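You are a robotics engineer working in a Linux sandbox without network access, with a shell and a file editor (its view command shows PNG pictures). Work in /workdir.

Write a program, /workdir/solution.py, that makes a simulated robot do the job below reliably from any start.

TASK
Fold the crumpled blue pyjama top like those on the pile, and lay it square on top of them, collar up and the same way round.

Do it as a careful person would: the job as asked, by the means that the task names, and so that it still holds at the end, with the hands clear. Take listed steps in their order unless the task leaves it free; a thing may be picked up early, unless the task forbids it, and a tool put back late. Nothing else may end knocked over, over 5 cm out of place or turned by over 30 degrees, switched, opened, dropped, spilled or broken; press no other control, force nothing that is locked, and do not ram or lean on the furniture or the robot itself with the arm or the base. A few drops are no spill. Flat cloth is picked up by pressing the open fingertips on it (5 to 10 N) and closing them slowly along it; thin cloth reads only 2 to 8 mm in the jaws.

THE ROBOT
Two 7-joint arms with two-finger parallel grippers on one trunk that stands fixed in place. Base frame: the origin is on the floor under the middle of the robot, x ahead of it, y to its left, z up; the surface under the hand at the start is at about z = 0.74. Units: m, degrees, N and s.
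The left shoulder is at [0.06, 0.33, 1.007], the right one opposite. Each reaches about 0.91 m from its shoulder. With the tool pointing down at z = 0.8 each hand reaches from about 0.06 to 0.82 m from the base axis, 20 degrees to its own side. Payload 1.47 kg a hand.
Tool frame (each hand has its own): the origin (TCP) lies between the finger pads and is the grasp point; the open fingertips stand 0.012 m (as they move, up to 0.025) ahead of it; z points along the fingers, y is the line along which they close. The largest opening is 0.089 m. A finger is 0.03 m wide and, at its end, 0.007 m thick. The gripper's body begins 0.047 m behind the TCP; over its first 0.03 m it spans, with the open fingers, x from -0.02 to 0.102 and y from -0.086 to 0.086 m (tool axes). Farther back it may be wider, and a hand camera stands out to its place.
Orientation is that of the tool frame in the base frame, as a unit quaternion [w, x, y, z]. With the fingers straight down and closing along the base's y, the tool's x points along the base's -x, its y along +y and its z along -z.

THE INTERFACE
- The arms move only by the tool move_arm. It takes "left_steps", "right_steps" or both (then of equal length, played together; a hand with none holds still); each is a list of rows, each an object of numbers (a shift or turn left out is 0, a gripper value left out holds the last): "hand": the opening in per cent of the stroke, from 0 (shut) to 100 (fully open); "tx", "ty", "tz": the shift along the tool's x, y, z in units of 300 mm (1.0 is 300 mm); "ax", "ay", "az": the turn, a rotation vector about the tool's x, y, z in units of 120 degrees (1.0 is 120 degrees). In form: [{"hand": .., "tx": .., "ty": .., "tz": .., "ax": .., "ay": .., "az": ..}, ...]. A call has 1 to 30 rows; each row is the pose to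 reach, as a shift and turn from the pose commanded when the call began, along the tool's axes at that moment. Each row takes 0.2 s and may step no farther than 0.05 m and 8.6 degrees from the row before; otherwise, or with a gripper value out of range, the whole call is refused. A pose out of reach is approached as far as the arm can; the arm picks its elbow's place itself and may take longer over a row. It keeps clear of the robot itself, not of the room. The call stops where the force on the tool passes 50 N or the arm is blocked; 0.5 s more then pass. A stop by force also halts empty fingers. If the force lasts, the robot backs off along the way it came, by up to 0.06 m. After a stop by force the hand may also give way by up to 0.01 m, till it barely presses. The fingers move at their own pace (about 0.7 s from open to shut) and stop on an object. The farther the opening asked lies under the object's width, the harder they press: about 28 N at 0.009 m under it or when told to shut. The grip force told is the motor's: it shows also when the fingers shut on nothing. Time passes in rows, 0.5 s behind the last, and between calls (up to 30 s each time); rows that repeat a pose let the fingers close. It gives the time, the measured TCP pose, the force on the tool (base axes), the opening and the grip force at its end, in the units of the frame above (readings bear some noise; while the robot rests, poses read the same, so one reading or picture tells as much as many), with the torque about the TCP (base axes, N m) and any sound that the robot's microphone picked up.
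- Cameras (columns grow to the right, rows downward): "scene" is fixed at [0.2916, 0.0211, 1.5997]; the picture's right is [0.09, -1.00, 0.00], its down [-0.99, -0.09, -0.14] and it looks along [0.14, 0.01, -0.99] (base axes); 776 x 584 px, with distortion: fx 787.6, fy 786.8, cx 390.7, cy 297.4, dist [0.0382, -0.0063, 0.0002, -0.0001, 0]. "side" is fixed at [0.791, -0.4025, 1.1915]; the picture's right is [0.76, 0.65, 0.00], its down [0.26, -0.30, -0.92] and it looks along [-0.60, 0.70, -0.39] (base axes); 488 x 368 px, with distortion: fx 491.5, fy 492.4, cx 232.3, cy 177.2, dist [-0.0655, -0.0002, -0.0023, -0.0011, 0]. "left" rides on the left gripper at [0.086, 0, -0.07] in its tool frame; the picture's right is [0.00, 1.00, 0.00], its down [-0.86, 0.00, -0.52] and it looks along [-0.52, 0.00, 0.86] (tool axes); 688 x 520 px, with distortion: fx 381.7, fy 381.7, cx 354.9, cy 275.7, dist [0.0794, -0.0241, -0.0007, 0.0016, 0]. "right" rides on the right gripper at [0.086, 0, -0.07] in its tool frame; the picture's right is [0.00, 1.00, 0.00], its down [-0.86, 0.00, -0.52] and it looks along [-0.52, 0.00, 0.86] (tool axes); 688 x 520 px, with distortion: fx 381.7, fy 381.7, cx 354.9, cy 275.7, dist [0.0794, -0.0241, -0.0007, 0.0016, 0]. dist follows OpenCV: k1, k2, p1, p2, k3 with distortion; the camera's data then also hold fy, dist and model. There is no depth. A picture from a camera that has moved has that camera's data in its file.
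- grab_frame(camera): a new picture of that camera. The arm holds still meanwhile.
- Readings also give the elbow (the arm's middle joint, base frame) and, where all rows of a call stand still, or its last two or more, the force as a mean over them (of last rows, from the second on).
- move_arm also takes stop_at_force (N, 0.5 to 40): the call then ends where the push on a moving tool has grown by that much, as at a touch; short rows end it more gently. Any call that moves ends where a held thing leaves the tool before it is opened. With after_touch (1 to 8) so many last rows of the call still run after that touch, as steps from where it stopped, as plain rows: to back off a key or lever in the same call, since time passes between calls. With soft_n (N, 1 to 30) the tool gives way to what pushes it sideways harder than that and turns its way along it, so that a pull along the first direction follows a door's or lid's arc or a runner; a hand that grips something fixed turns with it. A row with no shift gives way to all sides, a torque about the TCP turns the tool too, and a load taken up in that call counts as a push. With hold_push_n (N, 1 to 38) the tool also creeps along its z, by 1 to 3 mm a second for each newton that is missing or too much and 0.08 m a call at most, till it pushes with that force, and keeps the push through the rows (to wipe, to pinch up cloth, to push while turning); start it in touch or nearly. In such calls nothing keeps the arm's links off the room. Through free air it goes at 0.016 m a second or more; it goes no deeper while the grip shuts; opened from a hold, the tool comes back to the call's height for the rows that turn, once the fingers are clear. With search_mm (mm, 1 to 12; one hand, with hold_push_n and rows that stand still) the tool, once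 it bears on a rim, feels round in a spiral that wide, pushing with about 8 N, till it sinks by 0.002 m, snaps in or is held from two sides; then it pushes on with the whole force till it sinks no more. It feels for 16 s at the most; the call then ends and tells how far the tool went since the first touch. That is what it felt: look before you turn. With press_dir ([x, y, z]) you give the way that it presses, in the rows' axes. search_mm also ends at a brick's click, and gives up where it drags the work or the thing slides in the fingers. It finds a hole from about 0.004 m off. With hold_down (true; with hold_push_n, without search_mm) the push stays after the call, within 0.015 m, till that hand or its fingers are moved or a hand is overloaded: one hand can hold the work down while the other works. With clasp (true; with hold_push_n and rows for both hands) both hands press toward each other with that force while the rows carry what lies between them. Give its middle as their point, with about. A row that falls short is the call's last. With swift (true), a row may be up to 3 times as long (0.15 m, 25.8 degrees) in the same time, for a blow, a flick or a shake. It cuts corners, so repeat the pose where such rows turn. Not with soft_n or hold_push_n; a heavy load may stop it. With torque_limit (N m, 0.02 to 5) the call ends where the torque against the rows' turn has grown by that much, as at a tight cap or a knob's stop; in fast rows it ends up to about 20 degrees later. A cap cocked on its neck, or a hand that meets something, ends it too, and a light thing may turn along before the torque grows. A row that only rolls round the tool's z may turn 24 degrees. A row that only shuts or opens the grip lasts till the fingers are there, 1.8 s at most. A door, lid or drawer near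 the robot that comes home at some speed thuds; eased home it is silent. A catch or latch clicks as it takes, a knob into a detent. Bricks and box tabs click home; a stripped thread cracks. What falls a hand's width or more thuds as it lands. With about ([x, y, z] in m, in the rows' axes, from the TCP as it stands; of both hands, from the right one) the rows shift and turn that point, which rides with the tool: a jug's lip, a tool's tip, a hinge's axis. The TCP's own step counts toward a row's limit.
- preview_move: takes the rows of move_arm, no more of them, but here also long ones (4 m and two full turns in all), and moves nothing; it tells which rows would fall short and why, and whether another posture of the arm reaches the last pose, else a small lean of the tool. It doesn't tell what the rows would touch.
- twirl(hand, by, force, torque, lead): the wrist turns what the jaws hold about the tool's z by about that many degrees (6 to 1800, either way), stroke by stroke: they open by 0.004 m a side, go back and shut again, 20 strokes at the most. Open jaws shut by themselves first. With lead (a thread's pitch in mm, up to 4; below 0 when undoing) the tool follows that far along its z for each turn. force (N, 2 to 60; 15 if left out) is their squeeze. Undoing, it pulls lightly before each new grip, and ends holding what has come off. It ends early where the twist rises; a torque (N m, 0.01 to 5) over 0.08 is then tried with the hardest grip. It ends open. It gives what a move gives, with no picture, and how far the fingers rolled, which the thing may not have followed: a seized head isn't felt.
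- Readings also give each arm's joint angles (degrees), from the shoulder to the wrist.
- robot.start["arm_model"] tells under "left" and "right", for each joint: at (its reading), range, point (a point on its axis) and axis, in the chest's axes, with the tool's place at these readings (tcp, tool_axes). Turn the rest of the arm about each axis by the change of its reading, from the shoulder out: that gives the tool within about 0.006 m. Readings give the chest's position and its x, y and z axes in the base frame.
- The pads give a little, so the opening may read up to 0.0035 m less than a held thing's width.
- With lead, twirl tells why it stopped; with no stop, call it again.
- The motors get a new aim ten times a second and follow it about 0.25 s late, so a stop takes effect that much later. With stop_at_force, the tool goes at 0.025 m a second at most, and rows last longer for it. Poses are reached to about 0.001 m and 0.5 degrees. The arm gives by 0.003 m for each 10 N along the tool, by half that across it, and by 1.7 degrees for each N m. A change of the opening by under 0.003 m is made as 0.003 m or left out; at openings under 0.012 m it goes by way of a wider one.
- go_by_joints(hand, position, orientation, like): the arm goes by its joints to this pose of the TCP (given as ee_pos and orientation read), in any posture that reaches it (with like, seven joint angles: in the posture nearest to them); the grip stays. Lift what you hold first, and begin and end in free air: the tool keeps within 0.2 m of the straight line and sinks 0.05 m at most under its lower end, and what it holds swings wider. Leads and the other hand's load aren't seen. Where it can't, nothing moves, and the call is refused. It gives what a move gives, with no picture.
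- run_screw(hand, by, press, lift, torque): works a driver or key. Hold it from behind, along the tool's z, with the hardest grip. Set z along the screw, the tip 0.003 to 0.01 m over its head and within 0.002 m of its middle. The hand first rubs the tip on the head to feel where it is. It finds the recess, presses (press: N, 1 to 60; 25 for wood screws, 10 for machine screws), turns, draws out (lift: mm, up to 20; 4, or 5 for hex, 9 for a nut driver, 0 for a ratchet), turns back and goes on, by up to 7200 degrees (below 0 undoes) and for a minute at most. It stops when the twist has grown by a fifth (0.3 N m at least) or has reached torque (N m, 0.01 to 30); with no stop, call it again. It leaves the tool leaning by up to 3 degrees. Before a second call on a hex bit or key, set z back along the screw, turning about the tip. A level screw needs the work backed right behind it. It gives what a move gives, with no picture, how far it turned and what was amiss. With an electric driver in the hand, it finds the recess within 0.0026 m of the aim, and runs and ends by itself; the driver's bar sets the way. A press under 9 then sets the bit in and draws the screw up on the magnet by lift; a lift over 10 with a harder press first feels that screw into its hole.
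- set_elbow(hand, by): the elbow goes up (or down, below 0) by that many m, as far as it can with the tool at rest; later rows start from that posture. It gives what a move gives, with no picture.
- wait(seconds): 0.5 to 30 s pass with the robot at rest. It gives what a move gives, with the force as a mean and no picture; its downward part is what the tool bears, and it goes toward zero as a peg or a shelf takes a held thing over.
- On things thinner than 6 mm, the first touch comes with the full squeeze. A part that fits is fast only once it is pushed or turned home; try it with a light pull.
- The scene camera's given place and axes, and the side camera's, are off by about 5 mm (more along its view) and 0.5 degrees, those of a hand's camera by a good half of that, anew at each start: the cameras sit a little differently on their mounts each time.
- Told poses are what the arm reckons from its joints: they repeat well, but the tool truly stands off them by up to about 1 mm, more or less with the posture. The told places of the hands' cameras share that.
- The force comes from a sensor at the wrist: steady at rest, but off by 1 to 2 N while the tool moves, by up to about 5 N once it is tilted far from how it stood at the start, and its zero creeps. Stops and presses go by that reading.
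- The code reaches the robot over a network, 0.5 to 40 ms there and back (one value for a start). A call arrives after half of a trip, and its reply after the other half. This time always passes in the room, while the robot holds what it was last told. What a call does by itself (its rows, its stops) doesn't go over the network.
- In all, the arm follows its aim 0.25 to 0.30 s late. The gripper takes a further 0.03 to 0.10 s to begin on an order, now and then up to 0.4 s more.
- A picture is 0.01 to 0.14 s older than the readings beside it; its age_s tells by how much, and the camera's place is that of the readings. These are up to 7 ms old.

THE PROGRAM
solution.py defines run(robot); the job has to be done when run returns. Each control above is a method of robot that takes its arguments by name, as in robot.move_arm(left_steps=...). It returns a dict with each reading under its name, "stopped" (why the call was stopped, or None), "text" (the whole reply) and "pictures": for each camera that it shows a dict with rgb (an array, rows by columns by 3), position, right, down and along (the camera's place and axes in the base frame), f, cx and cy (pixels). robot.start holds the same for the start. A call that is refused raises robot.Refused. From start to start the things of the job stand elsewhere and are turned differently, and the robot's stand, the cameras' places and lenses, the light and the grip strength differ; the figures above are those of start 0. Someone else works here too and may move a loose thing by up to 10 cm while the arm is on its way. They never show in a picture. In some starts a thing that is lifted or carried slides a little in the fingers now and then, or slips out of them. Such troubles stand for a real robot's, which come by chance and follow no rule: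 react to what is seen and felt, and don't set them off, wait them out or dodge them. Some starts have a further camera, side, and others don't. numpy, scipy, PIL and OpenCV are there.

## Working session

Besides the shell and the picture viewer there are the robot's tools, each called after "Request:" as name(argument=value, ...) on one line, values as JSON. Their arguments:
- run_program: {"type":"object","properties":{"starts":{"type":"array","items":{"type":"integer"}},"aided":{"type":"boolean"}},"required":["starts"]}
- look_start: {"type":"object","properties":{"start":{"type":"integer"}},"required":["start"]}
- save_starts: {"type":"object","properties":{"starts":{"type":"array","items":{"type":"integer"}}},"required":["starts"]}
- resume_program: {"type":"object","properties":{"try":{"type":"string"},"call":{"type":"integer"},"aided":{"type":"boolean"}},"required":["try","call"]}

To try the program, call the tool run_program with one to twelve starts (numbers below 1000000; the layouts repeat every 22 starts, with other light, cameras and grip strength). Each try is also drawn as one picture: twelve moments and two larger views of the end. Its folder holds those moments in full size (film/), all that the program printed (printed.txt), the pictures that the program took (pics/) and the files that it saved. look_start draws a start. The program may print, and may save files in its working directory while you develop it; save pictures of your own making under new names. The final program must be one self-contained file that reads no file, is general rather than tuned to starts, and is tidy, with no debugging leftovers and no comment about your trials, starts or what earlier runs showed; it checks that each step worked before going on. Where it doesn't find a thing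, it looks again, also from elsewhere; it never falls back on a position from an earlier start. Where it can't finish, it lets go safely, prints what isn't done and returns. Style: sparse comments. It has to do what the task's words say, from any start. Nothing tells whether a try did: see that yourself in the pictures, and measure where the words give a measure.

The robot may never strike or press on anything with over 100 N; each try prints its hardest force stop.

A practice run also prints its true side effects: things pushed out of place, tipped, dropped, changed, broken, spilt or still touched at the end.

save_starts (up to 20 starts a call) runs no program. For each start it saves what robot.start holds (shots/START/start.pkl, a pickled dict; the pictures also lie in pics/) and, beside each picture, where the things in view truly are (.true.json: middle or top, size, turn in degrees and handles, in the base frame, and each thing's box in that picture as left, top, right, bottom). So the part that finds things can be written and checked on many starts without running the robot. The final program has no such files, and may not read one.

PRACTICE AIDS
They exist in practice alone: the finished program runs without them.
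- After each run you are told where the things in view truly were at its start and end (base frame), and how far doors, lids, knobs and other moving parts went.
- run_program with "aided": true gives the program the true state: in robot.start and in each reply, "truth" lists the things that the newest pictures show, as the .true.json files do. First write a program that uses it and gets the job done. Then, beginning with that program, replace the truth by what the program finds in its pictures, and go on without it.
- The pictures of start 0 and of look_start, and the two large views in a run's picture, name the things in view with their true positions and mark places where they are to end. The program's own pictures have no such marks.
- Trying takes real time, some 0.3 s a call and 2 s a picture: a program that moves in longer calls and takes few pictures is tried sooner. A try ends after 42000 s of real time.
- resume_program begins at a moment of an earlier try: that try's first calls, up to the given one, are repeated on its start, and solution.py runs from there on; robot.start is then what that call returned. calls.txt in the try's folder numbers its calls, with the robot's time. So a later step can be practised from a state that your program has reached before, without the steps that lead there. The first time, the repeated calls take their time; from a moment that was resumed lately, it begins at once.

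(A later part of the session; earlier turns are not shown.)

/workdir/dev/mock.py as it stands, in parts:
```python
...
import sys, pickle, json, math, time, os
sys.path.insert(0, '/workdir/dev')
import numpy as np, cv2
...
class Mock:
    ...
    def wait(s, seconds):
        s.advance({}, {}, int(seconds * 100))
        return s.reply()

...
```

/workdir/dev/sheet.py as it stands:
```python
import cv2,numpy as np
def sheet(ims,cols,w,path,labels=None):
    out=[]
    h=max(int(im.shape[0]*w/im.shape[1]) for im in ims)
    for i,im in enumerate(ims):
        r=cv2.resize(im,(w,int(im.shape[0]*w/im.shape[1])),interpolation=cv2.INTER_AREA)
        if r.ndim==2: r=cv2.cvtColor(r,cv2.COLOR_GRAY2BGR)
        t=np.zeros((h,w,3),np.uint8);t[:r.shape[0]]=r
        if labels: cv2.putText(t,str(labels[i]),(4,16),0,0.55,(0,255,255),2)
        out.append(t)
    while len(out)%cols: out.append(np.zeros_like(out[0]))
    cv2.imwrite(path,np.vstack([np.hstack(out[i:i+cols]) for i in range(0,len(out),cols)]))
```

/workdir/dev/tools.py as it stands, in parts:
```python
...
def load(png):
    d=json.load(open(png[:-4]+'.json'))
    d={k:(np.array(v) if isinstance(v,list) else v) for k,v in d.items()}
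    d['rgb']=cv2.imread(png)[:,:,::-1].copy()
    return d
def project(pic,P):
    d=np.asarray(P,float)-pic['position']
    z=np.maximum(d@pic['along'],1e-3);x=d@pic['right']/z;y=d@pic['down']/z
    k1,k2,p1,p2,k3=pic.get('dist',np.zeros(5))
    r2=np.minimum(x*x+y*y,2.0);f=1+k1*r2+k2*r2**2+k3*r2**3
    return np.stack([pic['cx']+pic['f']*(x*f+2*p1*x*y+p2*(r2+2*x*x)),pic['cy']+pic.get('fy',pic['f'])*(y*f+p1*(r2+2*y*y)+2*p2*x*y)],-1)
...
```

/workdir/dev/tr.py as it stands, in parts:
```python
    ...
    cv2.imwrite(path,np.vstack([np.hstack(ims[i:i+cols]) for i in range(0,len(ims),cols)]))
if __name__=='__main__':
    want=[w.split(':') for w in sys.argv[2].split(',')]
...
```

View /workdir/view/a.png

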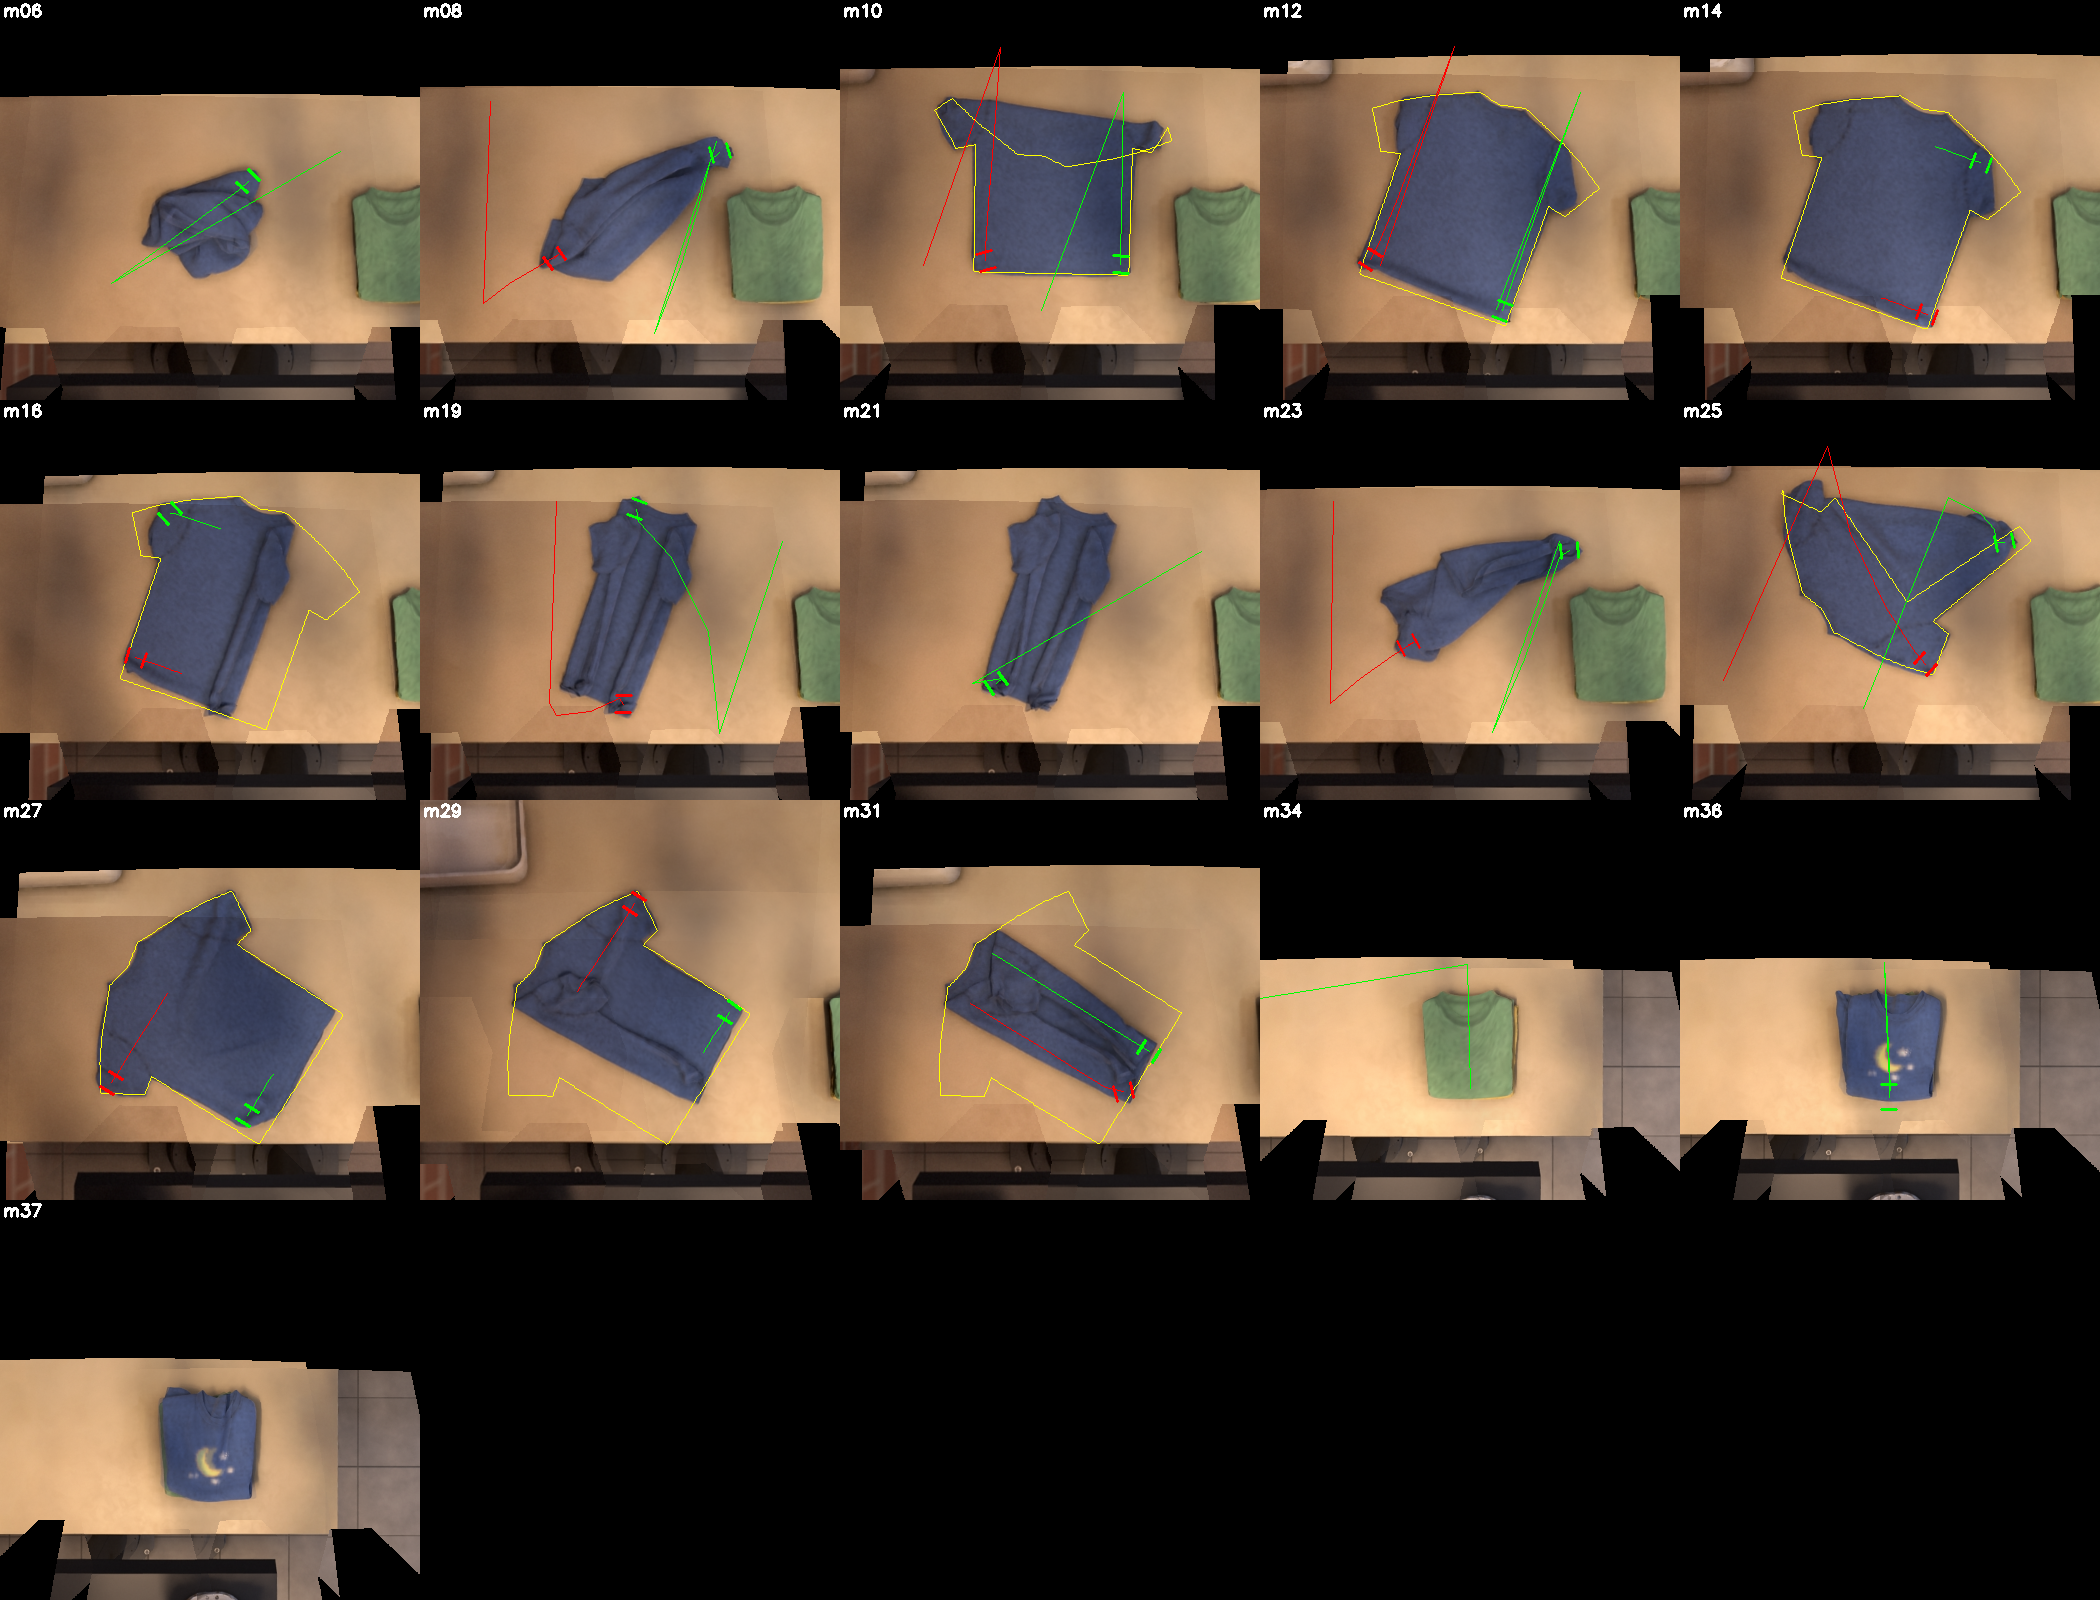

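```bash
cd /workdir; ls runs/008_start29/pics/*.png | sed 's/.*\///' | sed -n '50,100p' | tr '\n' ' '; echo; ls runs/008_start22/pics/*.png | sed 's/.*\///' | tail -32 | tr '\n' ' '; cat dev/tools.py | head -40
```

```text
167_right.png 168_scene.png 169_side.png 180_scene.png 181_side.png 184_left.png 185_right.png 186_scene.png 187_side.png 190_right.png 192_right.png 204_scene.png 205_side.png 209_right.png 211_right.png 212_scene.png 213_side.png 227_scene.png 228_side.png 232_right.png 234_right.png 235_scene.png 236_side.png 239_left.png 240_right.png 247_left.png 248_right.png 257_scene.png 258_side.png 261_left.png 262_right.png 274_scene.png 275_side.png 279_left.png 280_right.png 291_scene.png 292_side.png 295_left.png 296_right.png 306_scene.png 307_side.png 309_scene.png 310_side.png 313_left.png 314_right.png 326_scene.png 327_side.png 330_left.png 331_right.png 
229_scene.png 230_side.png 233_left.png 234_right.png 236_left.png 237_right.png 246_scene.png 247_side.png 251_left.png 252_right.png 253_scene.png 254_side.png 263_scene.png 264_side.png 267_left.png 268_right.png 269_scene.png 270_side.png 273_right.png 276_right.png 287_scene.png 288_side.png 293_right.png 296_right.png 297_scene.png 298_side.png 309_scene.png 310_side.png 314_right.png 317_right.png 318_scene.png 319_side.png import cv2,json,numpy as np,pickle,glob,os
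from sheet import sheet
def load(png):
    d=json.load(open(png[:-4]+'.json'))
    d={k:(np.array(v) if isinstance(v,list) else v) for k,v in d.items()}
    d['rgb']=cv2.imread(png)[:,:,::-1].copy()
    return d
def project(pic,P):
    d=np.asarray(P,float)-pic['position']
    z=np.maximum(d@pic['along'],1e-3);x=d@pic['right']/z;y=d@pic['down']/z
    k1,k2,p1,p2,k3=pic.get('dist',np.zeros(5))
    r2=np.minimum(x*x+y*y,2.0);f=1+k1*r2+k2*r2**2+k3*r2**3
    return np.stack([pic['cx']+pic['f']*(x*f+2*p1*x*y+p2*(r2+2*x*x)),pic['cy']+pic.get('fy',pic['f'])*(y*f+p1*(r2+2*y*y)+2*p2*x*y)],-1)
def top(pic,x0,x1,y0,y1,res=0.002,z=0.74,grid=True):
    xs=np.arange(x1,x0,-res);ys=np.arange(y1,y0,-res)
    X,Y=np.meshgrid(xs,ys,indexing='ij')
    uv=project(pic,np.stack([X,Y,np.full_like(X,z)],-1)).astype(np.float32)
    im=cv2.remap(pic['rgb'],uv[...,0],uv[...,1],cv2.INTER_CUBIC)[:,:,::-1].copy()
    if grid:
        for x in np.arange(np.ceil(x0*10)/10,x1,0.1):
            r=int(round((x1-x)/res));cv2.putText(im,f'{x:.1f}',(0,r),0,0.4,(255,255,255),1)
            for y in np.arange(np.ceil(y0*10)/10,y1,0.1):
                cv2.drawMarker(im,(int(round((y1-y)/res)),r),(255,255,255),0,5)
        for y in np.arange(np.ceil(y0*10)/10,y1,0.1):
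            cv2.putText(im,f'{y:.1f}',(int((y1-y)/res)-10,12),0,0.4,(255,255,255),1)
    return im
```

```bash
cd /workdir; cat > /tmp/v.py <<'E'
import sys
sys.path.insert(0,'/workdir/dev')
from tools import *
def crop(f,c,z,half,out=420):
    p=load(f);uv=project(p,np.array([*c,z]))
    d=np.linalg.norm(np.array([*c,z])-p['position']);h=int(half*p['f']/d)
    im=cv2.copyMakeBorder(p['rgb'][:,:,::-1],400,400,400,400,0)
    u,v=int(uv[0])+400,int(uv[1])+400
    im=cv2.resize(im[v-h:v+h,u-h:u+h],(out,out),interpolation=cv2.INTER_CUBIC)
    cv2.putText(im,f.split('/')[-3][4:]+' '+f.split('/')[-1][:-4],(3,16),0,0.55,(255,255,255),2)
    return im
if __name__=='__main__':
    R='/workdir/runs/008_start29/pics/';Q='/workdir/runs/008_start22/pics/'
    a=[crop(R+'186_scene.png',(0.62,0.02),0.76,0.2),crop(R+'187_side.png',(0.62,0.02),0.76,0.2),crop(R+'205_side.png',(0.58,-0.215),0.8,0.2),crop(R+'212_scene.png',(0.6,-0.215),0.8,0.2),crop(R+'213_side.png',(0.6,-0.215),0.8,0.2)]
    b=[crop(Q+'269_scene.png',(0.55,0.1),0.76,0.2),crop(Q+'270_side.png',(0.55,0.1),0.76,0.2),crop(Q+'288_side.png',(0.45,-0.315),0.8,0.2),crop(Q+'297_scene.png',(0.45,-0.315),0.8,0.2),crop(Q+'298_side.png',(0.45,-0.315),0.8,0.2)]
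    c=[crop(R+'209_right.png',(0.6,-0.215),0.8,0.17),crop(Q+'293_right.png',(0.45,-0.315),0.8,0.17),crop(Q+'314_right.png',(0.45,-0.315),0.8,0.17),crop(Q+'318_scene.png',(0.45,-0.315),0.8,0.2),crop(Q+'319_side.png',(0.45,-0.315),0.8,0.2)]
    cv2.imwrite('/workdir/view/a.png',np.vstack([np.hstack(x) for x in (a,b,c)]))
E
cp /tmp/v.py dev/crop.py; python /tmp/v.py
```

```text
(no output)
```

View /workdir/view/a.png

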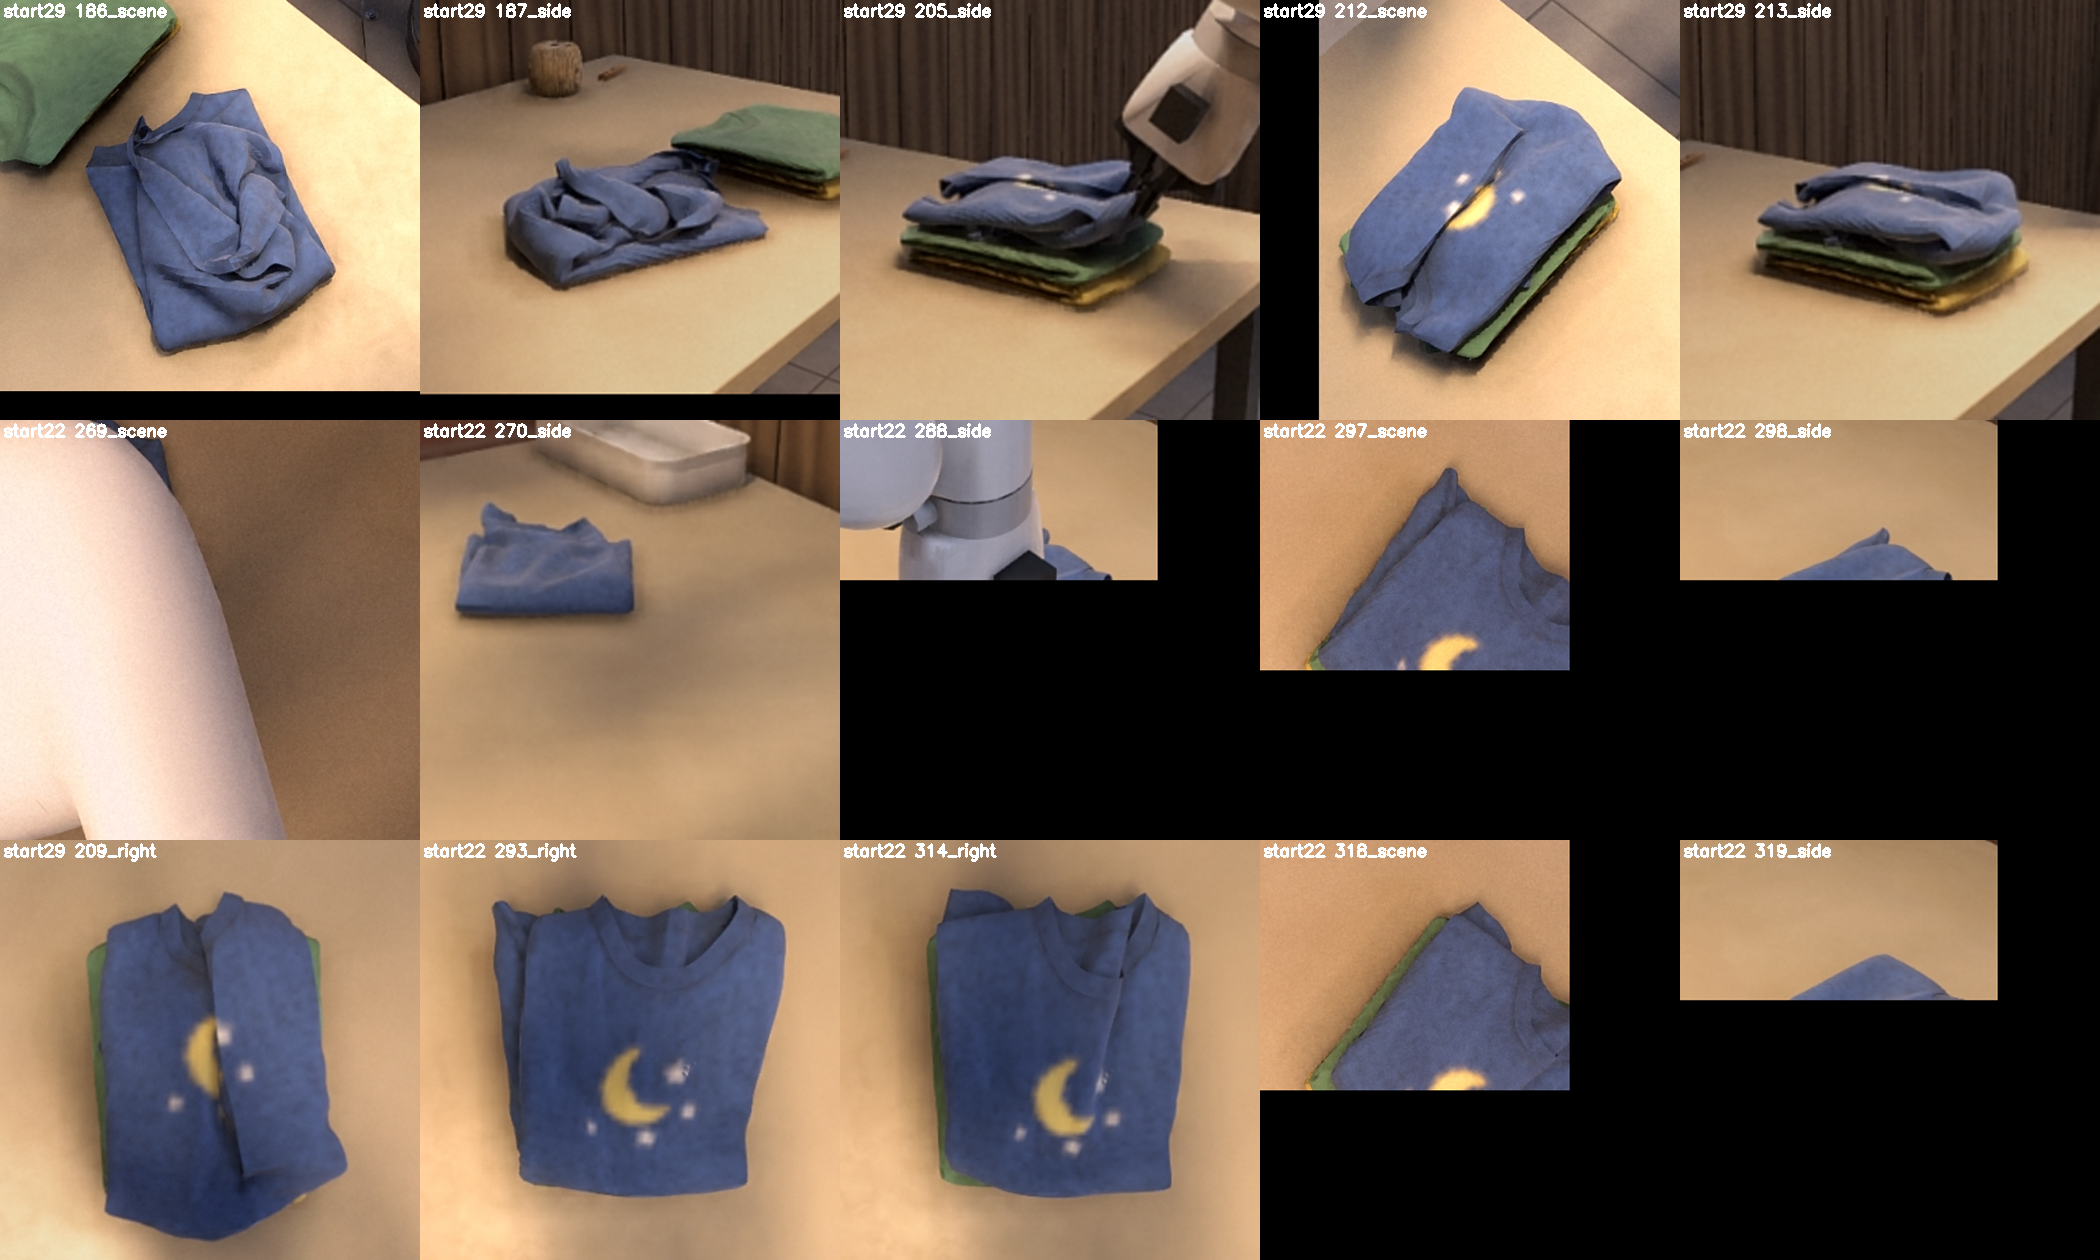

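```bash
cd /workdir; for d in runs/00[5678]_start*; do if grep -q BUNDLE $d/log.txt; then echo == $d; sed -n '/STRIP at/,$p' $d/log.txt | grep -v '^   #\|PICS\|FIT\|hold' | cut -c1-250 | head -32; fi; done 2>/dev/null | cut -c1-220 | grep -v 'out of reach' | head -150
```

```text
== runs/006_start0
STRIP at call 145
ACT cost 1.5 flip False {'left': [0.61, -0.09, 0.75, 2.15, -5.0, -0.19], 'right': [0.48, -0.09, 0.75, 17.15, 28.67, 8.85]} -> {'left': [0.59, 0.27, 0.76, 2.15, -5.0, -0.19], 'right': [0.46, 0.26, 0.76, 17.15, 28.67, 8.85
FOUND blue top pics 2 z 0.754 area 0.0440 centre [0.534, 0.205] long [0.297]
   truth {'centre': [0.54, 0.19, 0.754], 'corners': [[0.645, 0.296, 0.75], [0.393, 0.303, 0.743], [0.44, 0.112, 0.755], [0.617, 0.098, 0.759]], 'top_z': 0.782, 'own_corners': [[0.393, 0.303, 0.743], [0.63, 0.261, 0.745],
BOX centre [0.542, 0.21] axis 99.1 w 0.227 l 0.227 fill 0.86 spill 0.017
BUNDLE at call 163
FOUND pile pics 2 z 0.780 area 0.0354 centre [0.446, -0.315] long [0.249]
BOX centre [0.448, -0.315] axis 1.4 w 0.174 l 0.210 fill 0.97 spill 0.004
two hands impossible
ENDED BY GiveUp('time')
SET DOWN <run_path>.GiveUp: time
END 274.6 {'name': 'blue pyjama top', 'centre': [0.54, 0.19, 0.754], 'corners': [[0.645, 0.296, 0.75], [0.393, 0.303, 0.743], [0.44, 0.112, 0.755], [0.617, 0.098, 0.759]], 'top_z': 0.782, 'own_corners': [[0.393, 0.303, 0
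== runs/007_start11
STRIP at call 192
ACT cost 0.1  {'left': [0.78, 0.47, 0.75, -18.49, 4.74, -1.59]} -> {'left': [0.65, 0.1, 0.78, -18.49, 17.43, 36.35]} {}
FOUND blue top pics 2 z 0.753 area 0.0470 centre [0.68, 0.179] long [0.294]
   truth {'centre': [0.677, 0.188, 0.753], 'corners': [[0.82, 0.227, 0.755], [0.613, 0.307, 0.762], [0.537, 0.138, 0.746], [0.782, 0.09, 0.751]], 'top_z': 0.789, 'own_corners': [[0.637, 0.109, 0.748], [0.662, 0.176, 0.78
BOX centre [0.682, 0.172] axis -103.0 w 0.250 l 0.211 fill 0.89 spill 0.007
BUNDLE at call 208
FOUND pile pics 2 z 0.780 area 0.0355 centre [0.594, -0.066] long [0.25]
BOX centre [0.596, -0.066] axis 1.5 w 0.174 l 0.211 fill 0.97 spill 0.003
ACT cost 0.1  {'left': [0.7, 0.26, 0.75, -12.97, 0.0, -0.0]} -> {'left': [0.53, -0.07, 0.81, -88.51, 29.99, 0.78]} {}
FOUND blue top pics 2 z 0.792 area 0.0375 centre [0.614, -0.062] long [0.262]
   truth {'centre': [0.618, -0.06, 0.801], 'corners': [[0.735, 0.012, 0.788], [0.512, 0.025, 0.794], [0.567, -0.176, 0.797], [0.714, -0.14, 0.798]], 'top_z': 0.841, 'own_corners': [[0.676, -0.059, 0.798], [0.684, -0.111,
BOX centre [0.625, -0.064] axis 5.3 w 0.187 l 0.226 fill 0.89 spill 0.012
PLACED at call 239 [0.029, 0.001] 3.8
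ACT cost 0.2  {'left': [0.53, -0.07, 0.79, -84.75, 0.0, 0.0]} -> {'left': [0.52, -0.07, 0.81, -88.51, 29.99, 0.78]} {}
ENDED BY GiveUp('time')
SET DOWN <run_path>.GiveUp: time
END 367.6 {'name': 'blue pyjama top', 'centre': [0.618, -0.06, 0.801], 'corners': [[0.735, 0.012, 0.788], [0.512, 0.025, 0.794], [0.567, -0.176, 0.797], [0.714, -0.14, 0.798]], 'top_z': 0.841, 'own_corners': [[0.676, -0.
== runs/007_start13
STRIP at call 135
ACT cost 3.7  {'left': [0.32, 0.0, 0.75, -10.96, 14.73, -2.85], 'right': [0.41, -0.07, 0.75, -40.96, -18.88, 16.39]} -> {'left': [0.57, 0.3, 0.78, -10.96, -16.41, -38.72], 'right': [0.67, 0.23, 0.78, -40.96, 10.23, 36.82
FOUND blue top pics 2 z 0.754 area 0.0347 centre [0.572, 0.217] long [0.254]
   truth {'centre': [0.565, 0.209, 0.754], 'corners': [[0.693, 0.266, 0.749], [0.572, 0.341, 0.764], [0.444, 0.192, 0.766], [0.567, 0.087, 0.751]], 'top_z': 0.791, 'own_corners': [[0.647, 0.294, 0.742], [0.619, 0.327, 0.
BOX centre [0.574, 0.22] axis 52.7 w 0.166 l 0.216 fill 0.97 spill 0.001
BUNDLE at call 152
FOUND pile pics 2 z 0.781 area 0.0355 centre [0.402, -0.365] long [0.248]
BOX centre [0.404, -0.365] axis 2.1 w 0.174 l 0.212 fill 0.96 spill 0.005
ACT cost 2.0  {'right': [0.51, 0.14, 0.75, 142.67, 14.55, 19.08]} -> {'right': [0.33, -0.37, 0.8, -87.87, 3.25, 4.95]} {}
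FOUND blue top pics 2 z 0.793 area 0.0355 centre [0.409, -0.349] long [0.248]
   truth {'centre': [0.398, -0.348, 0.797], 'corners': [[0.527, -0.392, 0.795], [0.473, -0.249, 0.792], [0.303, -0.29, 0.818], [0.333, -0.451, 0.81]], 'top_z': 0.834, 'own_corners': [[0.493, -0.295, 0.794], [0.516, -0.35
BOX centre [0.415, -0.347] axis 14.0 w 0.174 l 0.219 fill 0.93 spill 0.002
PLACED at call 183 [0.012, 0.018] 11.9
ACT cost 2.4  {'right': [0.31, -0.37, 0.79, -75.98, 9.22, 12.61]} -> {'right': [0.33, -0.37, 0.8, -87.87, 3.26, 4.97]} {}
FOUND blue top pics 2 z 0.793 area 0.0362 centre [0.413, -0.374] long [0.268]
   truth {'centre': [0.404, -0.373, 0.798], 'corners': [[0.542, -0.322, 0.786], [0.329, -0.284, 0.793], [0.296, -0.441, 0.809], [0.491, -0.474, 0.795]], 'top_z': 0.821, 'own_corners': [[0.542, -0.322, 0.786], [0.498, -0.
BOX centre [0.422, -0.375] axis -4.5 w 0.178 l 0.230 fill 0.88 spill 0.005
PLACED AGAIN at call 208 [0.018, -0.011] -6.7
END 293.5 {'name': 'blue pyjama top', 'centre': [0.404, -0.373, 0.798], 'corners': [[0.542, -0.322, 0.786], [0.329, -0.284, 0.793], [0.296, -0.441, 0.809], [0.491, -0.474, 0.795]], 'top_z': 0.821, 'own_corners': [[0.542,
== runs/007_start17
STRIP at call 137
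ACT cost 3.8  {'left': [0.56, 0.22, 0.75, 41.47, -18.73, -16.56], 'right': [0.45, 0.2, 0.75, -18.53, 9.48, -3.18]} -> {'left': [0.64, -0.14, 0.77, 41.47, 7.61, -7.19], 'right': [0.51, -0.17, 0.77, -18.53, 3.51, 26.22]} {
FOUND blue top pics 2 z 0.754 area 0.0337 centre [0.56, -0.081] long [0.248]
   truth {'centre': [0.551, -0.073, 0.757], 'corners': [[0.643, -0.174, 0.745], [0.613, 0.032, 0.753], [0.456, 0.002, 0.754], [0.519, -0.204, 0.754]], 'top_z': 0.812, 'own_corners': [[0.524, -0.167, 0.756], [0.627, -0.15
BOX centre [0.562, -0.088] axis -78.1 w 0.163 l 0.222 fill 0.93 spill 0.002
BUNDLE at call 154
FOUND pile pics 2 z 0.781 area 0.0357 centre [0.548, -0.315] long [0.25]
BOX centre [0.55, -0.315] axis 1.8 w 0.175 l 0.212 fill 0.96 spill 0.004
ACT cost 0.3  {'right': [0.54, 0.01, 0.75, 11.9, 4.95, -23.48]} -> {'right': [0.47, -0.32, 0.8, -88.2, 15.49, 0.49]} {}
FOUND blue top pics 2 z 0.793 area 0.0349 centre [0.56, -0.313] long [0.256]
   truth {'centre': [0.549, -0.312, 0.8], 'corners': [[0.671, -0.385, 0.782], [0.685, -0.272, 0.786], [0.455, -0.234, 0.805], [0.46, -0.389, 0.795]], 'top_z': 0.829, 'own_corners': [[0.617, -0.271, 0.803], [0.623, -0.378
BOX centre [0.567, -0.312] axis -0.8 w 0.166 l 0.231 fill 0.91 spill 0.003
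PLACED at call 187 [0.017, 0.002] -2.6
ACT cost 0.9  {'right': [0.46, -0.31, 0.79, 89.25, 12.0, -0.16]} -> {'right': [0.47, -0.32, 0.8, 91.8, 15.49, 0.49]} {}
FOUND blue top pics 2 z 0.793 area 0.0363 centre [0.553, -0.321] long [0.263]
   truth {'centre': [0.542, -0.321, 0.798], 'corners': [[0.668, -0.261, 0.786], [0.443, -0.242, 0.808], [0.449, -0.396, 0.791], [0.661, -0.401, 0.784]], 'top_z': 0.824, 'own_corners': [[0.605, -0.283, 0.805], [0.617, -0.
BOX centre [0.559, -0.319] axis -0.0 w 0.170 l 0.233 fill 0.92 spill 0.004
PLACED AGAIN at call 215 [0.009, -0.004] -1.8
END 303.9 {'name': 'blue pyjama top', 'centre': [0.542, -0.321, 0.798], 'corners': [[0.668, -0.261, 0.786], [0.443, -0.242, 0.808], [0.449, -0.396, 0.791], [0.661, -0.401, 0.784]], 'top_z': 0.824, 'own_corners': [[0.605,
== runs/008_start22
STRIP at call 121
SET DOWN <run_path>.Trouble: the sides are not folded to the width of the pile
FOUND blue top pics 2 z 0.744 area 0.0672 centre [0.535, 0.1] long [0.434]
ACT cost 3.3 ends {'left': [0.33, 0.11, 0.75, 87.46, 0.0, 0.0], 'right': [0.72, 0.09, 0.75, 70.39, 6.71, 18.84]} -> {'left': [0.74, 0.25, 0.75, -8.56, -4.23, 2.14], 'right': [0.66, -0.21, 0.76, -25.63, -20.73, 7.05]} {}
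SET DOWN <run_path>.Trouble: the cloth is not in the fingers
FOUND blue top pics 2 z 0.744 area 0.0662 centre [0.539, 0.1] long [0.422]
ACT cost 0.0 strip {'right': [0.37, 0.21, 0.75, 33.72, 0.0, 0.0]} -> {'right': [0.64, -0.2, 0.76, 33.72, -15.0, 25.98]} {}
FOUND blue top pics 2 z 0.744 area 0.0453 centre [0.561, -0.024] long [0.415]
ACT cost 1.0 ends {'left': [0.45, 0.1, 0.75, 26.74, 0.0, 0.0], 'right': [0.64, -0.23, 0.75, 4.36, 0.0, 0.0]} -> {'left': [0.74, 0.25, 0.75, -13.5, -4.23, 2.14], 'right': [0.66, -0.21, 0.76, -35.88, -20.73, 7.05]} {}
FOUND blue top pics 2 z 0.744 area 0.1053 centre [0.599, 0.055] long [0.462]
ACT cost 34.5  {'left': [0.41, -0.02, 0.75, -44.92, 0.0, 0.0], 'right': [0.66, -0.18, 0.75, 12.38, 0.0, 0.0]} -> {'left': [0.38, 0.39, 0.76, -113.16, 12.85, -14.39], 'right': [0.32, 0.11, 0.76, -55.86, 27.62, -11.72]} {}
FOUND blue top pics 2 z 0.744 area 0.1339 centre [0.5, 0.195] long [0.489]
READY True misses 0 corners [0.017, 0.001, 0.028, 0.007] neck 0.009 hem 0.01 strain 3.2
FLAT at call 193
ACT cost 0.2  {'left': [0.37, 0.39, 0.75, 57.98, 0.0, 0.0], 'right': [0.31, 0.12, 0.75, 57.98, 0.0, 0.0]} -> {'left': [0.55, 0.28, 0.76, 57.98, -33.91, 21.21], 'right': [0.39, 0.07, 0.76, 57.98, -33.91, 21.21]} {}
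FOUND blue top pics 4 z 0.746 area 0.0978 centre [0.538, 0.167] long [0.453]
ACT cost 0.4  {'left': [0.73, 0.16, 0.75, 56.75, 0.0, 0.0], 'right': [0.52, -0.03, 0.75, 56.75, 0.0, 0.0]} -> {'left': [0.56, 0.27, 0.76, 56.75, 14.08, -19.67], 'right': [0.43, 0.02, 0.77, 56.75, 33.45, -21.93]} {}
FOUND blue top pics 2 z 0.746 area 0.0673 centre [0.505, 0.19] long [0.438]
BOX centre [0.503, 0.184] axis 58.0 w 0.169 l 0.422 fill 0.94 spill 0.008
STRIP at call 225
ACT cost 6.4  {'left': [0.36, 0.04, 0.75, 13.02, 14.61, 3.38], 'right': [0.44, -0.01, 0.75, -31.98, -21.21, 13.24]} -> {'left': [0.53, 0.35, 0.78, 13.02, -12.19, -39.55], 'right': [0.63, 0.3, 0.78, -31.98, 14.89, 42.78]}
FOUND blue top pics 2 z 0.752 area 0.0348 centre [0.56, 0.28] long [0.251]
BOX centre [0.564, 0.284] axis 58.0 w 0.179 l 0.208 fill 0.94 spill 0.003
BUNDLE at call 241
FOUND pile pics 2 z 0.780 area 0.0353 centre [0.448, -0.315] long [0.249]
BOX centre [0.449, -0.315] axis 1.5 w 0.173 l 0.211 fill 0.97 spill 0.004
   shape fault 0.73
ACT cost 1.3  {'right': [0.51, 0.2, 0.75, -32.04, 12.73, 20.34]} -> {'right': [0.36, -0.32, 0.8, 91.51, 10.0, 0.26]} {}
== runs/008_start29
STRIP at call 144
ACT cost 0.0  {'left': [0.74, 0.29, 0.75, -24.1, 0.0, -0.0]} -> {'left': [0.59, -0.06, 0.78, -24.1, 18.75, 34.74]} {}
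FOUND blue top pics 2 z 0.754 area 0.0356 centre [0.617, 0.018] long [0.259]
BOX centre [0.616, 0.014] axis -112.8 w 0.165 l 0.228 fill 0.95 spill 0.005
BUNDLE at call 161
FOUND pile pics 2 z 0.781 area 0.0353 centre [0.594, -0.217] long [0.249]
BOX centre [0.595, -0.217] axis 1.8 w 0.173 l 0.212 fill 0.96 spill 0.003
   shape fault 0.78
ACT cost 0.1  {'left': [0.66, 0.11, 0.75, -22.76, -9.28, -22.13]} -> {'left': [0.5, -0.22, 0.81, -88.21, 29.99, 0.94]} {}
FOUND blue top pics 2 z 0.793 area 0.0364 centre [0.585, -0.214] long [0.254]
BOX centre [0.591, -0.215] axis 5.4 w 0.161 l 0.242 fill 0.94 spill 0.010
   shape fault 0.96
   place fault 1.97 off [-0.004, 0.002] 3.6 out [0.024, -0.005] in [0.001, 0.02] motif [0.024, 0.011]
   shape fault 0.96
ACT cost 0.1  {'left': [0.48, -0.23, 0.75, -84.59, 23.89, 2.26]} -> {'left': [0.49, -0.22, 0.81, -90.02, 30.0, -0.01]} {}
FOUND blue top pics 2 z 0.793 area 0.0455 centre [0.633, -0.22] long [0.287]
BOX centre [0.63, -0.229] axis 13.8 w 0.197 l 0.251 fill 0.92 spill 0.024
   shape fault 2.02
   place fault inf off [0.035, -0.013] 12.0 out [0.047, 0.037] in [0.044, 0.033] motif False
SET DOWN <run_path>.Trouble: the top does not lie neatly on the pile
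FOUND blue top pics 2 z 0.746 area 0.0484 centre [0.647, -0.219] long [0.3]
ACT cost 1.0 strip {'right': [0.72, -0.1, 0.75, 2.23, 0.0, 0.0]} -> {'right': [0.43, 0.3, 0.76, 2.23, 29.04, -6.1]} {}
SET DOWN <run_path>.Trouble: stopped in row 3 (right hand): the force on the tool passed its limit at 50 N (the readings are from after the stop); the commanded pose is now the measured one
FOUND blue top pics 2 z 0.746 area 0.0485 centre [0.634, -0.223] long [0.294]
ACT cost 1.0 strip {'right': [0.74, -0.17, 0.75, 97.05, -0.0, 0.0]} -> {'right': [0.43, 0.3, 0.76, 97.05, 29.04, -6.1]} {}
SET DOWN <run_path>.Trouble: stopped in row 4 (right hand): the held thing left the tool; the commanded pose is now the measured one
FOUND blue top pics 2 z 0.746 area 0.0521 centre [0.628, -0.236] long [0.285]
ACT cost 0.4 strip {'left': [0.5, -0.2, 0.79, -74.76, 0.0, 0.0]} -> {'left': [0.48, -0.1, 0.76, -74.76, 15.0, 25.98]} {}
FOUND blue top pics 2 z 0.746 area 0.0414 centre [0.55, 0.012] long [0.291]
ACT cost 0.0 strip {'left': [0.62, 0.09, 0.75, -44.06, 0.0, -0.0]} -> {'left': [0.46, -0.13, 0.76, -44.06, 15.0, 25.98]} {}
```

```bash
cd /workdir; for s in 13 17; do ls runs/007_start$s/pics/*.png | sed 's/.*\///' | tail -30 | tr '\n' ' '; echo; done; grep 'truth' runs/007_start17/log.txt | tail -3; grep -h 'green' runs/007_start17/log.txt | head -2
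```

```text
157_scene.png 158_side.png 169_scene.png 170_side.png 173_left.png 174_right.png 175_scene.png 176_side.png 179_right.png 182_right.png 192_scene.png 193_side.png 196_scene.png 197_side.png 199_scene.png 200_side.png 204_right.png 206_right.png 207_scene.png 208_side.png 218_scene.png 219_side.png 221_scene.png 222_side.png 224_scene.png 225_side.png 229_right.png 231_right.png 232_scene.png 233_side.png 
160_scene.png 161_side.png 172_scene.png 173_side.png 176_left.png 177_right.png 178_scene.png 179_side.png 182_right.png 185_right.png 198_scene.png 199_side.png 201_scene.png 202_side.png 204_scene.png 205_side.png 209_right.png 211_right.png 212_scene.png 213_side.png 224_scene.png 225_side.png 227_scene.png 228_side.png 230_scene.png 231_side.png 236_right.png 239_right.png 240_scene.png 241_side.png 
   truth {'centre': [0.551, -0.073, 0.757], 'corners': [[0.643, -0.174, 0.745], [0.613, 0.032, 0.753], [0.456, 0.002, 0.754], [0.519, -0.204, 0.754]], 'top_z': 0.812, 'own_corners': [[0.524, -0.167, 0.756], [0.627, -0.15, 0.754], [0.565, -0.123, 0.752], [0.508, -0.074, 0.764]], 'lies_open': 0.24, 'neck': [0.565, -0.191, 0.742]}
   truth {'centre': [0.549, -0.312, 0.8], 'corners': [[0.671, -0.385, 0.782], [0.685, -0.272, 0.786], [0.455, -0.234, 0.805], [0.46, -0.389, 0.795]], 'top_z': 0.829, 'own_corners': [[0.617, -0.271, 0.803], [0.623, -0.378, 0.797], [0.603, -0.318, 0.79], [0.554, -0.268, 0.799]], 'lies_open': 0.25, 'neck': [0.668, -0.307, 0.781]}
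   truth {'centre': [0.542, -0.321, 0.798], 'corners': [[0.668, -0.261, 0.786], [0.443, -0.242, 0.808], [0.449, -0.396, 0.791], [0.661, -0.401, 0.784]], 'top_z': 0.824, 'own_corners': [[0.605, -0.283, 0.805], [0.617, -0.373, 0.795], [0.596, -0.33, 0.787], [0.559, -0.282, 0.796]], 'lies_open': 0.26, 'neck': [0.66, -0.322, 0.783]}
SURVEY edge 0.353 height 0.7396 pile 0.7806 {'name': 'folded green pyjama top', 'centre': [0.551, -0.315, 0.771], 'size': [0.189, 0.229, 0.021], 'yaw': -89.0, 'tilt': 0, 'foot_top_z': [0.761, 0.782]}
```

```bash
cd /workdir; cat > /tmp/v2.py <<'E'
import sys
sys.path.insert(0,'/workdir/dev')
from crop import *
R='/workdir/runs/007_start13/pics/';Q='/workdir/runs/007_start17/pics/'
p=(0.4,-0.365);q=(0.55,-0.315)
a=[crop(R+'175_scene.png',(0.57,0.21),0.76,0.2),crop(R+'176_side.png',(0.57,0.21),0.76,0.2),crop(R+'193_side.png',(0.5,0.1),0.88,0.3),crop(R+'197_side.png',(0.55,-0.365),0.9,0.3),crop(R+'204_right.png',p,0.8,0.17),crop(R+'229_right.png',p,0.8,0.17)]
b=[crop(Q+'178_scene.png',(0.55,-0.07),0.76,0.2),crop(Q+'179_side.png',(0.55,-0.07),0.76,0.2),crop(Q+'199_side.png',(0.55,-0.07),0.88,0.3),crop(Q+'202_side.png',(0.7,-0.315),0.9,0.3),crop(Q+'209_right.png',q,0.8,0.17),crop(Q+'236_right.png',q,0.8,0.17)]
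cv2.imwrite('/workdir/view/a.png',cv2.resize(np.vstack([np.hstack(x) for x in (a,b)]),None,fx=0.83,fy=0.83))
E
python /tmp/v2.py
```

```text
(no output)
```

View /workdir/view/a.png

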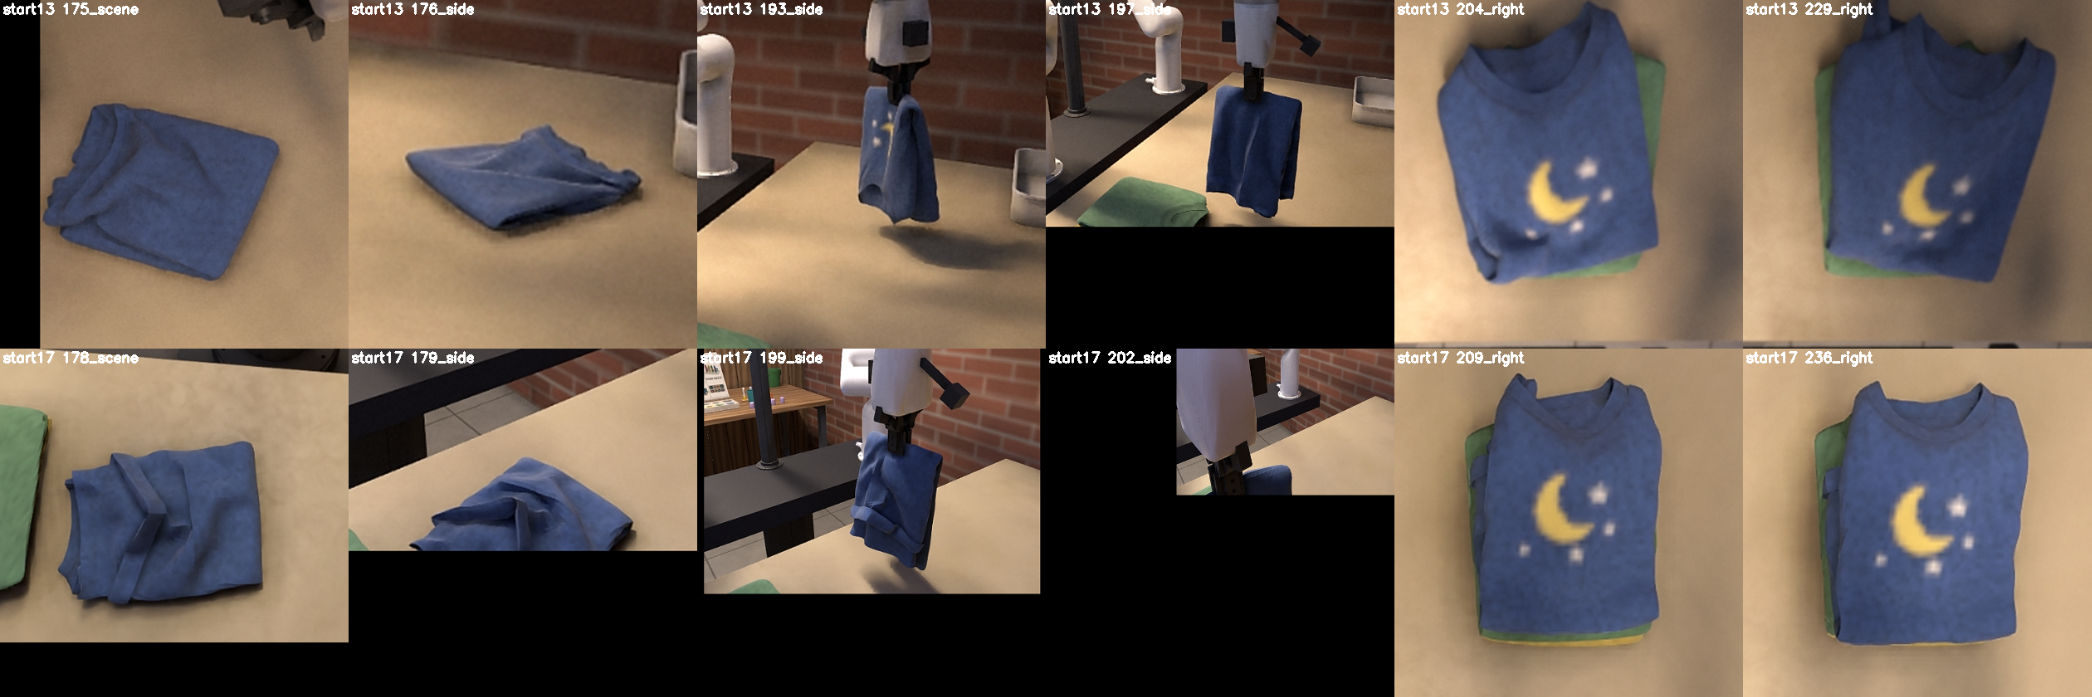

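```bash
cd /workdir; cp solution.py /tmp/solution_008.py; cat > solution.py <<'E'
import time


def run(robot):
    t = time.time()
    robot.wait(seconds=5)
    print(time.strftime('%H:%M:%S', time.gmtime(t)), time.strftime('%H:%M:%S', time.gmtime()), sorted(robot.start), list(robot.start['pictures']))
E
head -20 runs/008_start22/calls.txt
```

```text
1 3.9 s go_by_joints
2 8.0 s go_by_joints
3 8.8 s move_arm
4 8.8 s grab_frame
5 8.9 s grab_frame
6 10.5 s move_arm
7 10.5 s grab_frame
8 10.6 s grab_frame
9 13.9 s move_arm
10 17.4 s move_arm
11 20.6 s move_arm
12 21.9 s move_arm
13 25.8 s move_arm
14 27.4 s move_arm
15 27.4 s grab_frame
16 29.0 s move_arm
17 29.1 s grab_frame
18 31.0 s move_arm
19 33.0 s move_arm
20 36.8 s move_arm
```

Request:
resume_program(try="008_start22", call=3, aided=true)

```text
start 22: the program ran to its end; ended at 14 s after 1 calls; force stops 0; side effects: none; picture: runs/009_start22/film.png
truly, at the start (base frame, m): blue pyjama top middle [0.495, 0.055, 0.766], its own corners (two of the hem, then the upper outer ends) [[0.513, 0.049, 0.741], [0.477, 0.105, 0.741], [0.453, 0.141, 0.745], [0.564, -0.016, 0.741]], the middle of its top edge [0.49, 0.17, 0.741], 24% lying open; folded green pyjama top middle [0.451, -0.315, 0.771], turned -89.0 degrees; folded yellow pyjama top middle [0.45, -0.323, 0.75], turned -91.0 degrees
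truly, at the end (base frame, m): blue pyjama top middle [0.495, 0.055, 0.766], its own corners (two of the hem, then the upper outer ends) [[0.513, 0.049, 0.741], [0.477, 0.105, 0.741], [0.453, 0.141, 0.745], [0.564, -0.016, 0.741]], the middle of its top edge [0.49, 0.17, 0.741], 24% lying open
21:37:57 21:38:10 ['arm_model', 'chest axes', 'chest position', "left joints allow a turn about the tool's z of", 'left_ee_pos', 'left_elbow', 'left_finger_force', 'left_finger_gap', 'left_ft_force', 'left_joint angles', 'left_orientation', 'left_wrist_torque', 'pictures', "right joints allow a turn about the tool's z of", 'right_ee_pos', 'right_elbow', 'right_finger_force', 'right_finger_gap', 'right_ft_force', 'right_joint angles', 'right_orientation', 'right_wrist_torque', 'stopped', 'text', 'time_s', 'truth'] []
```

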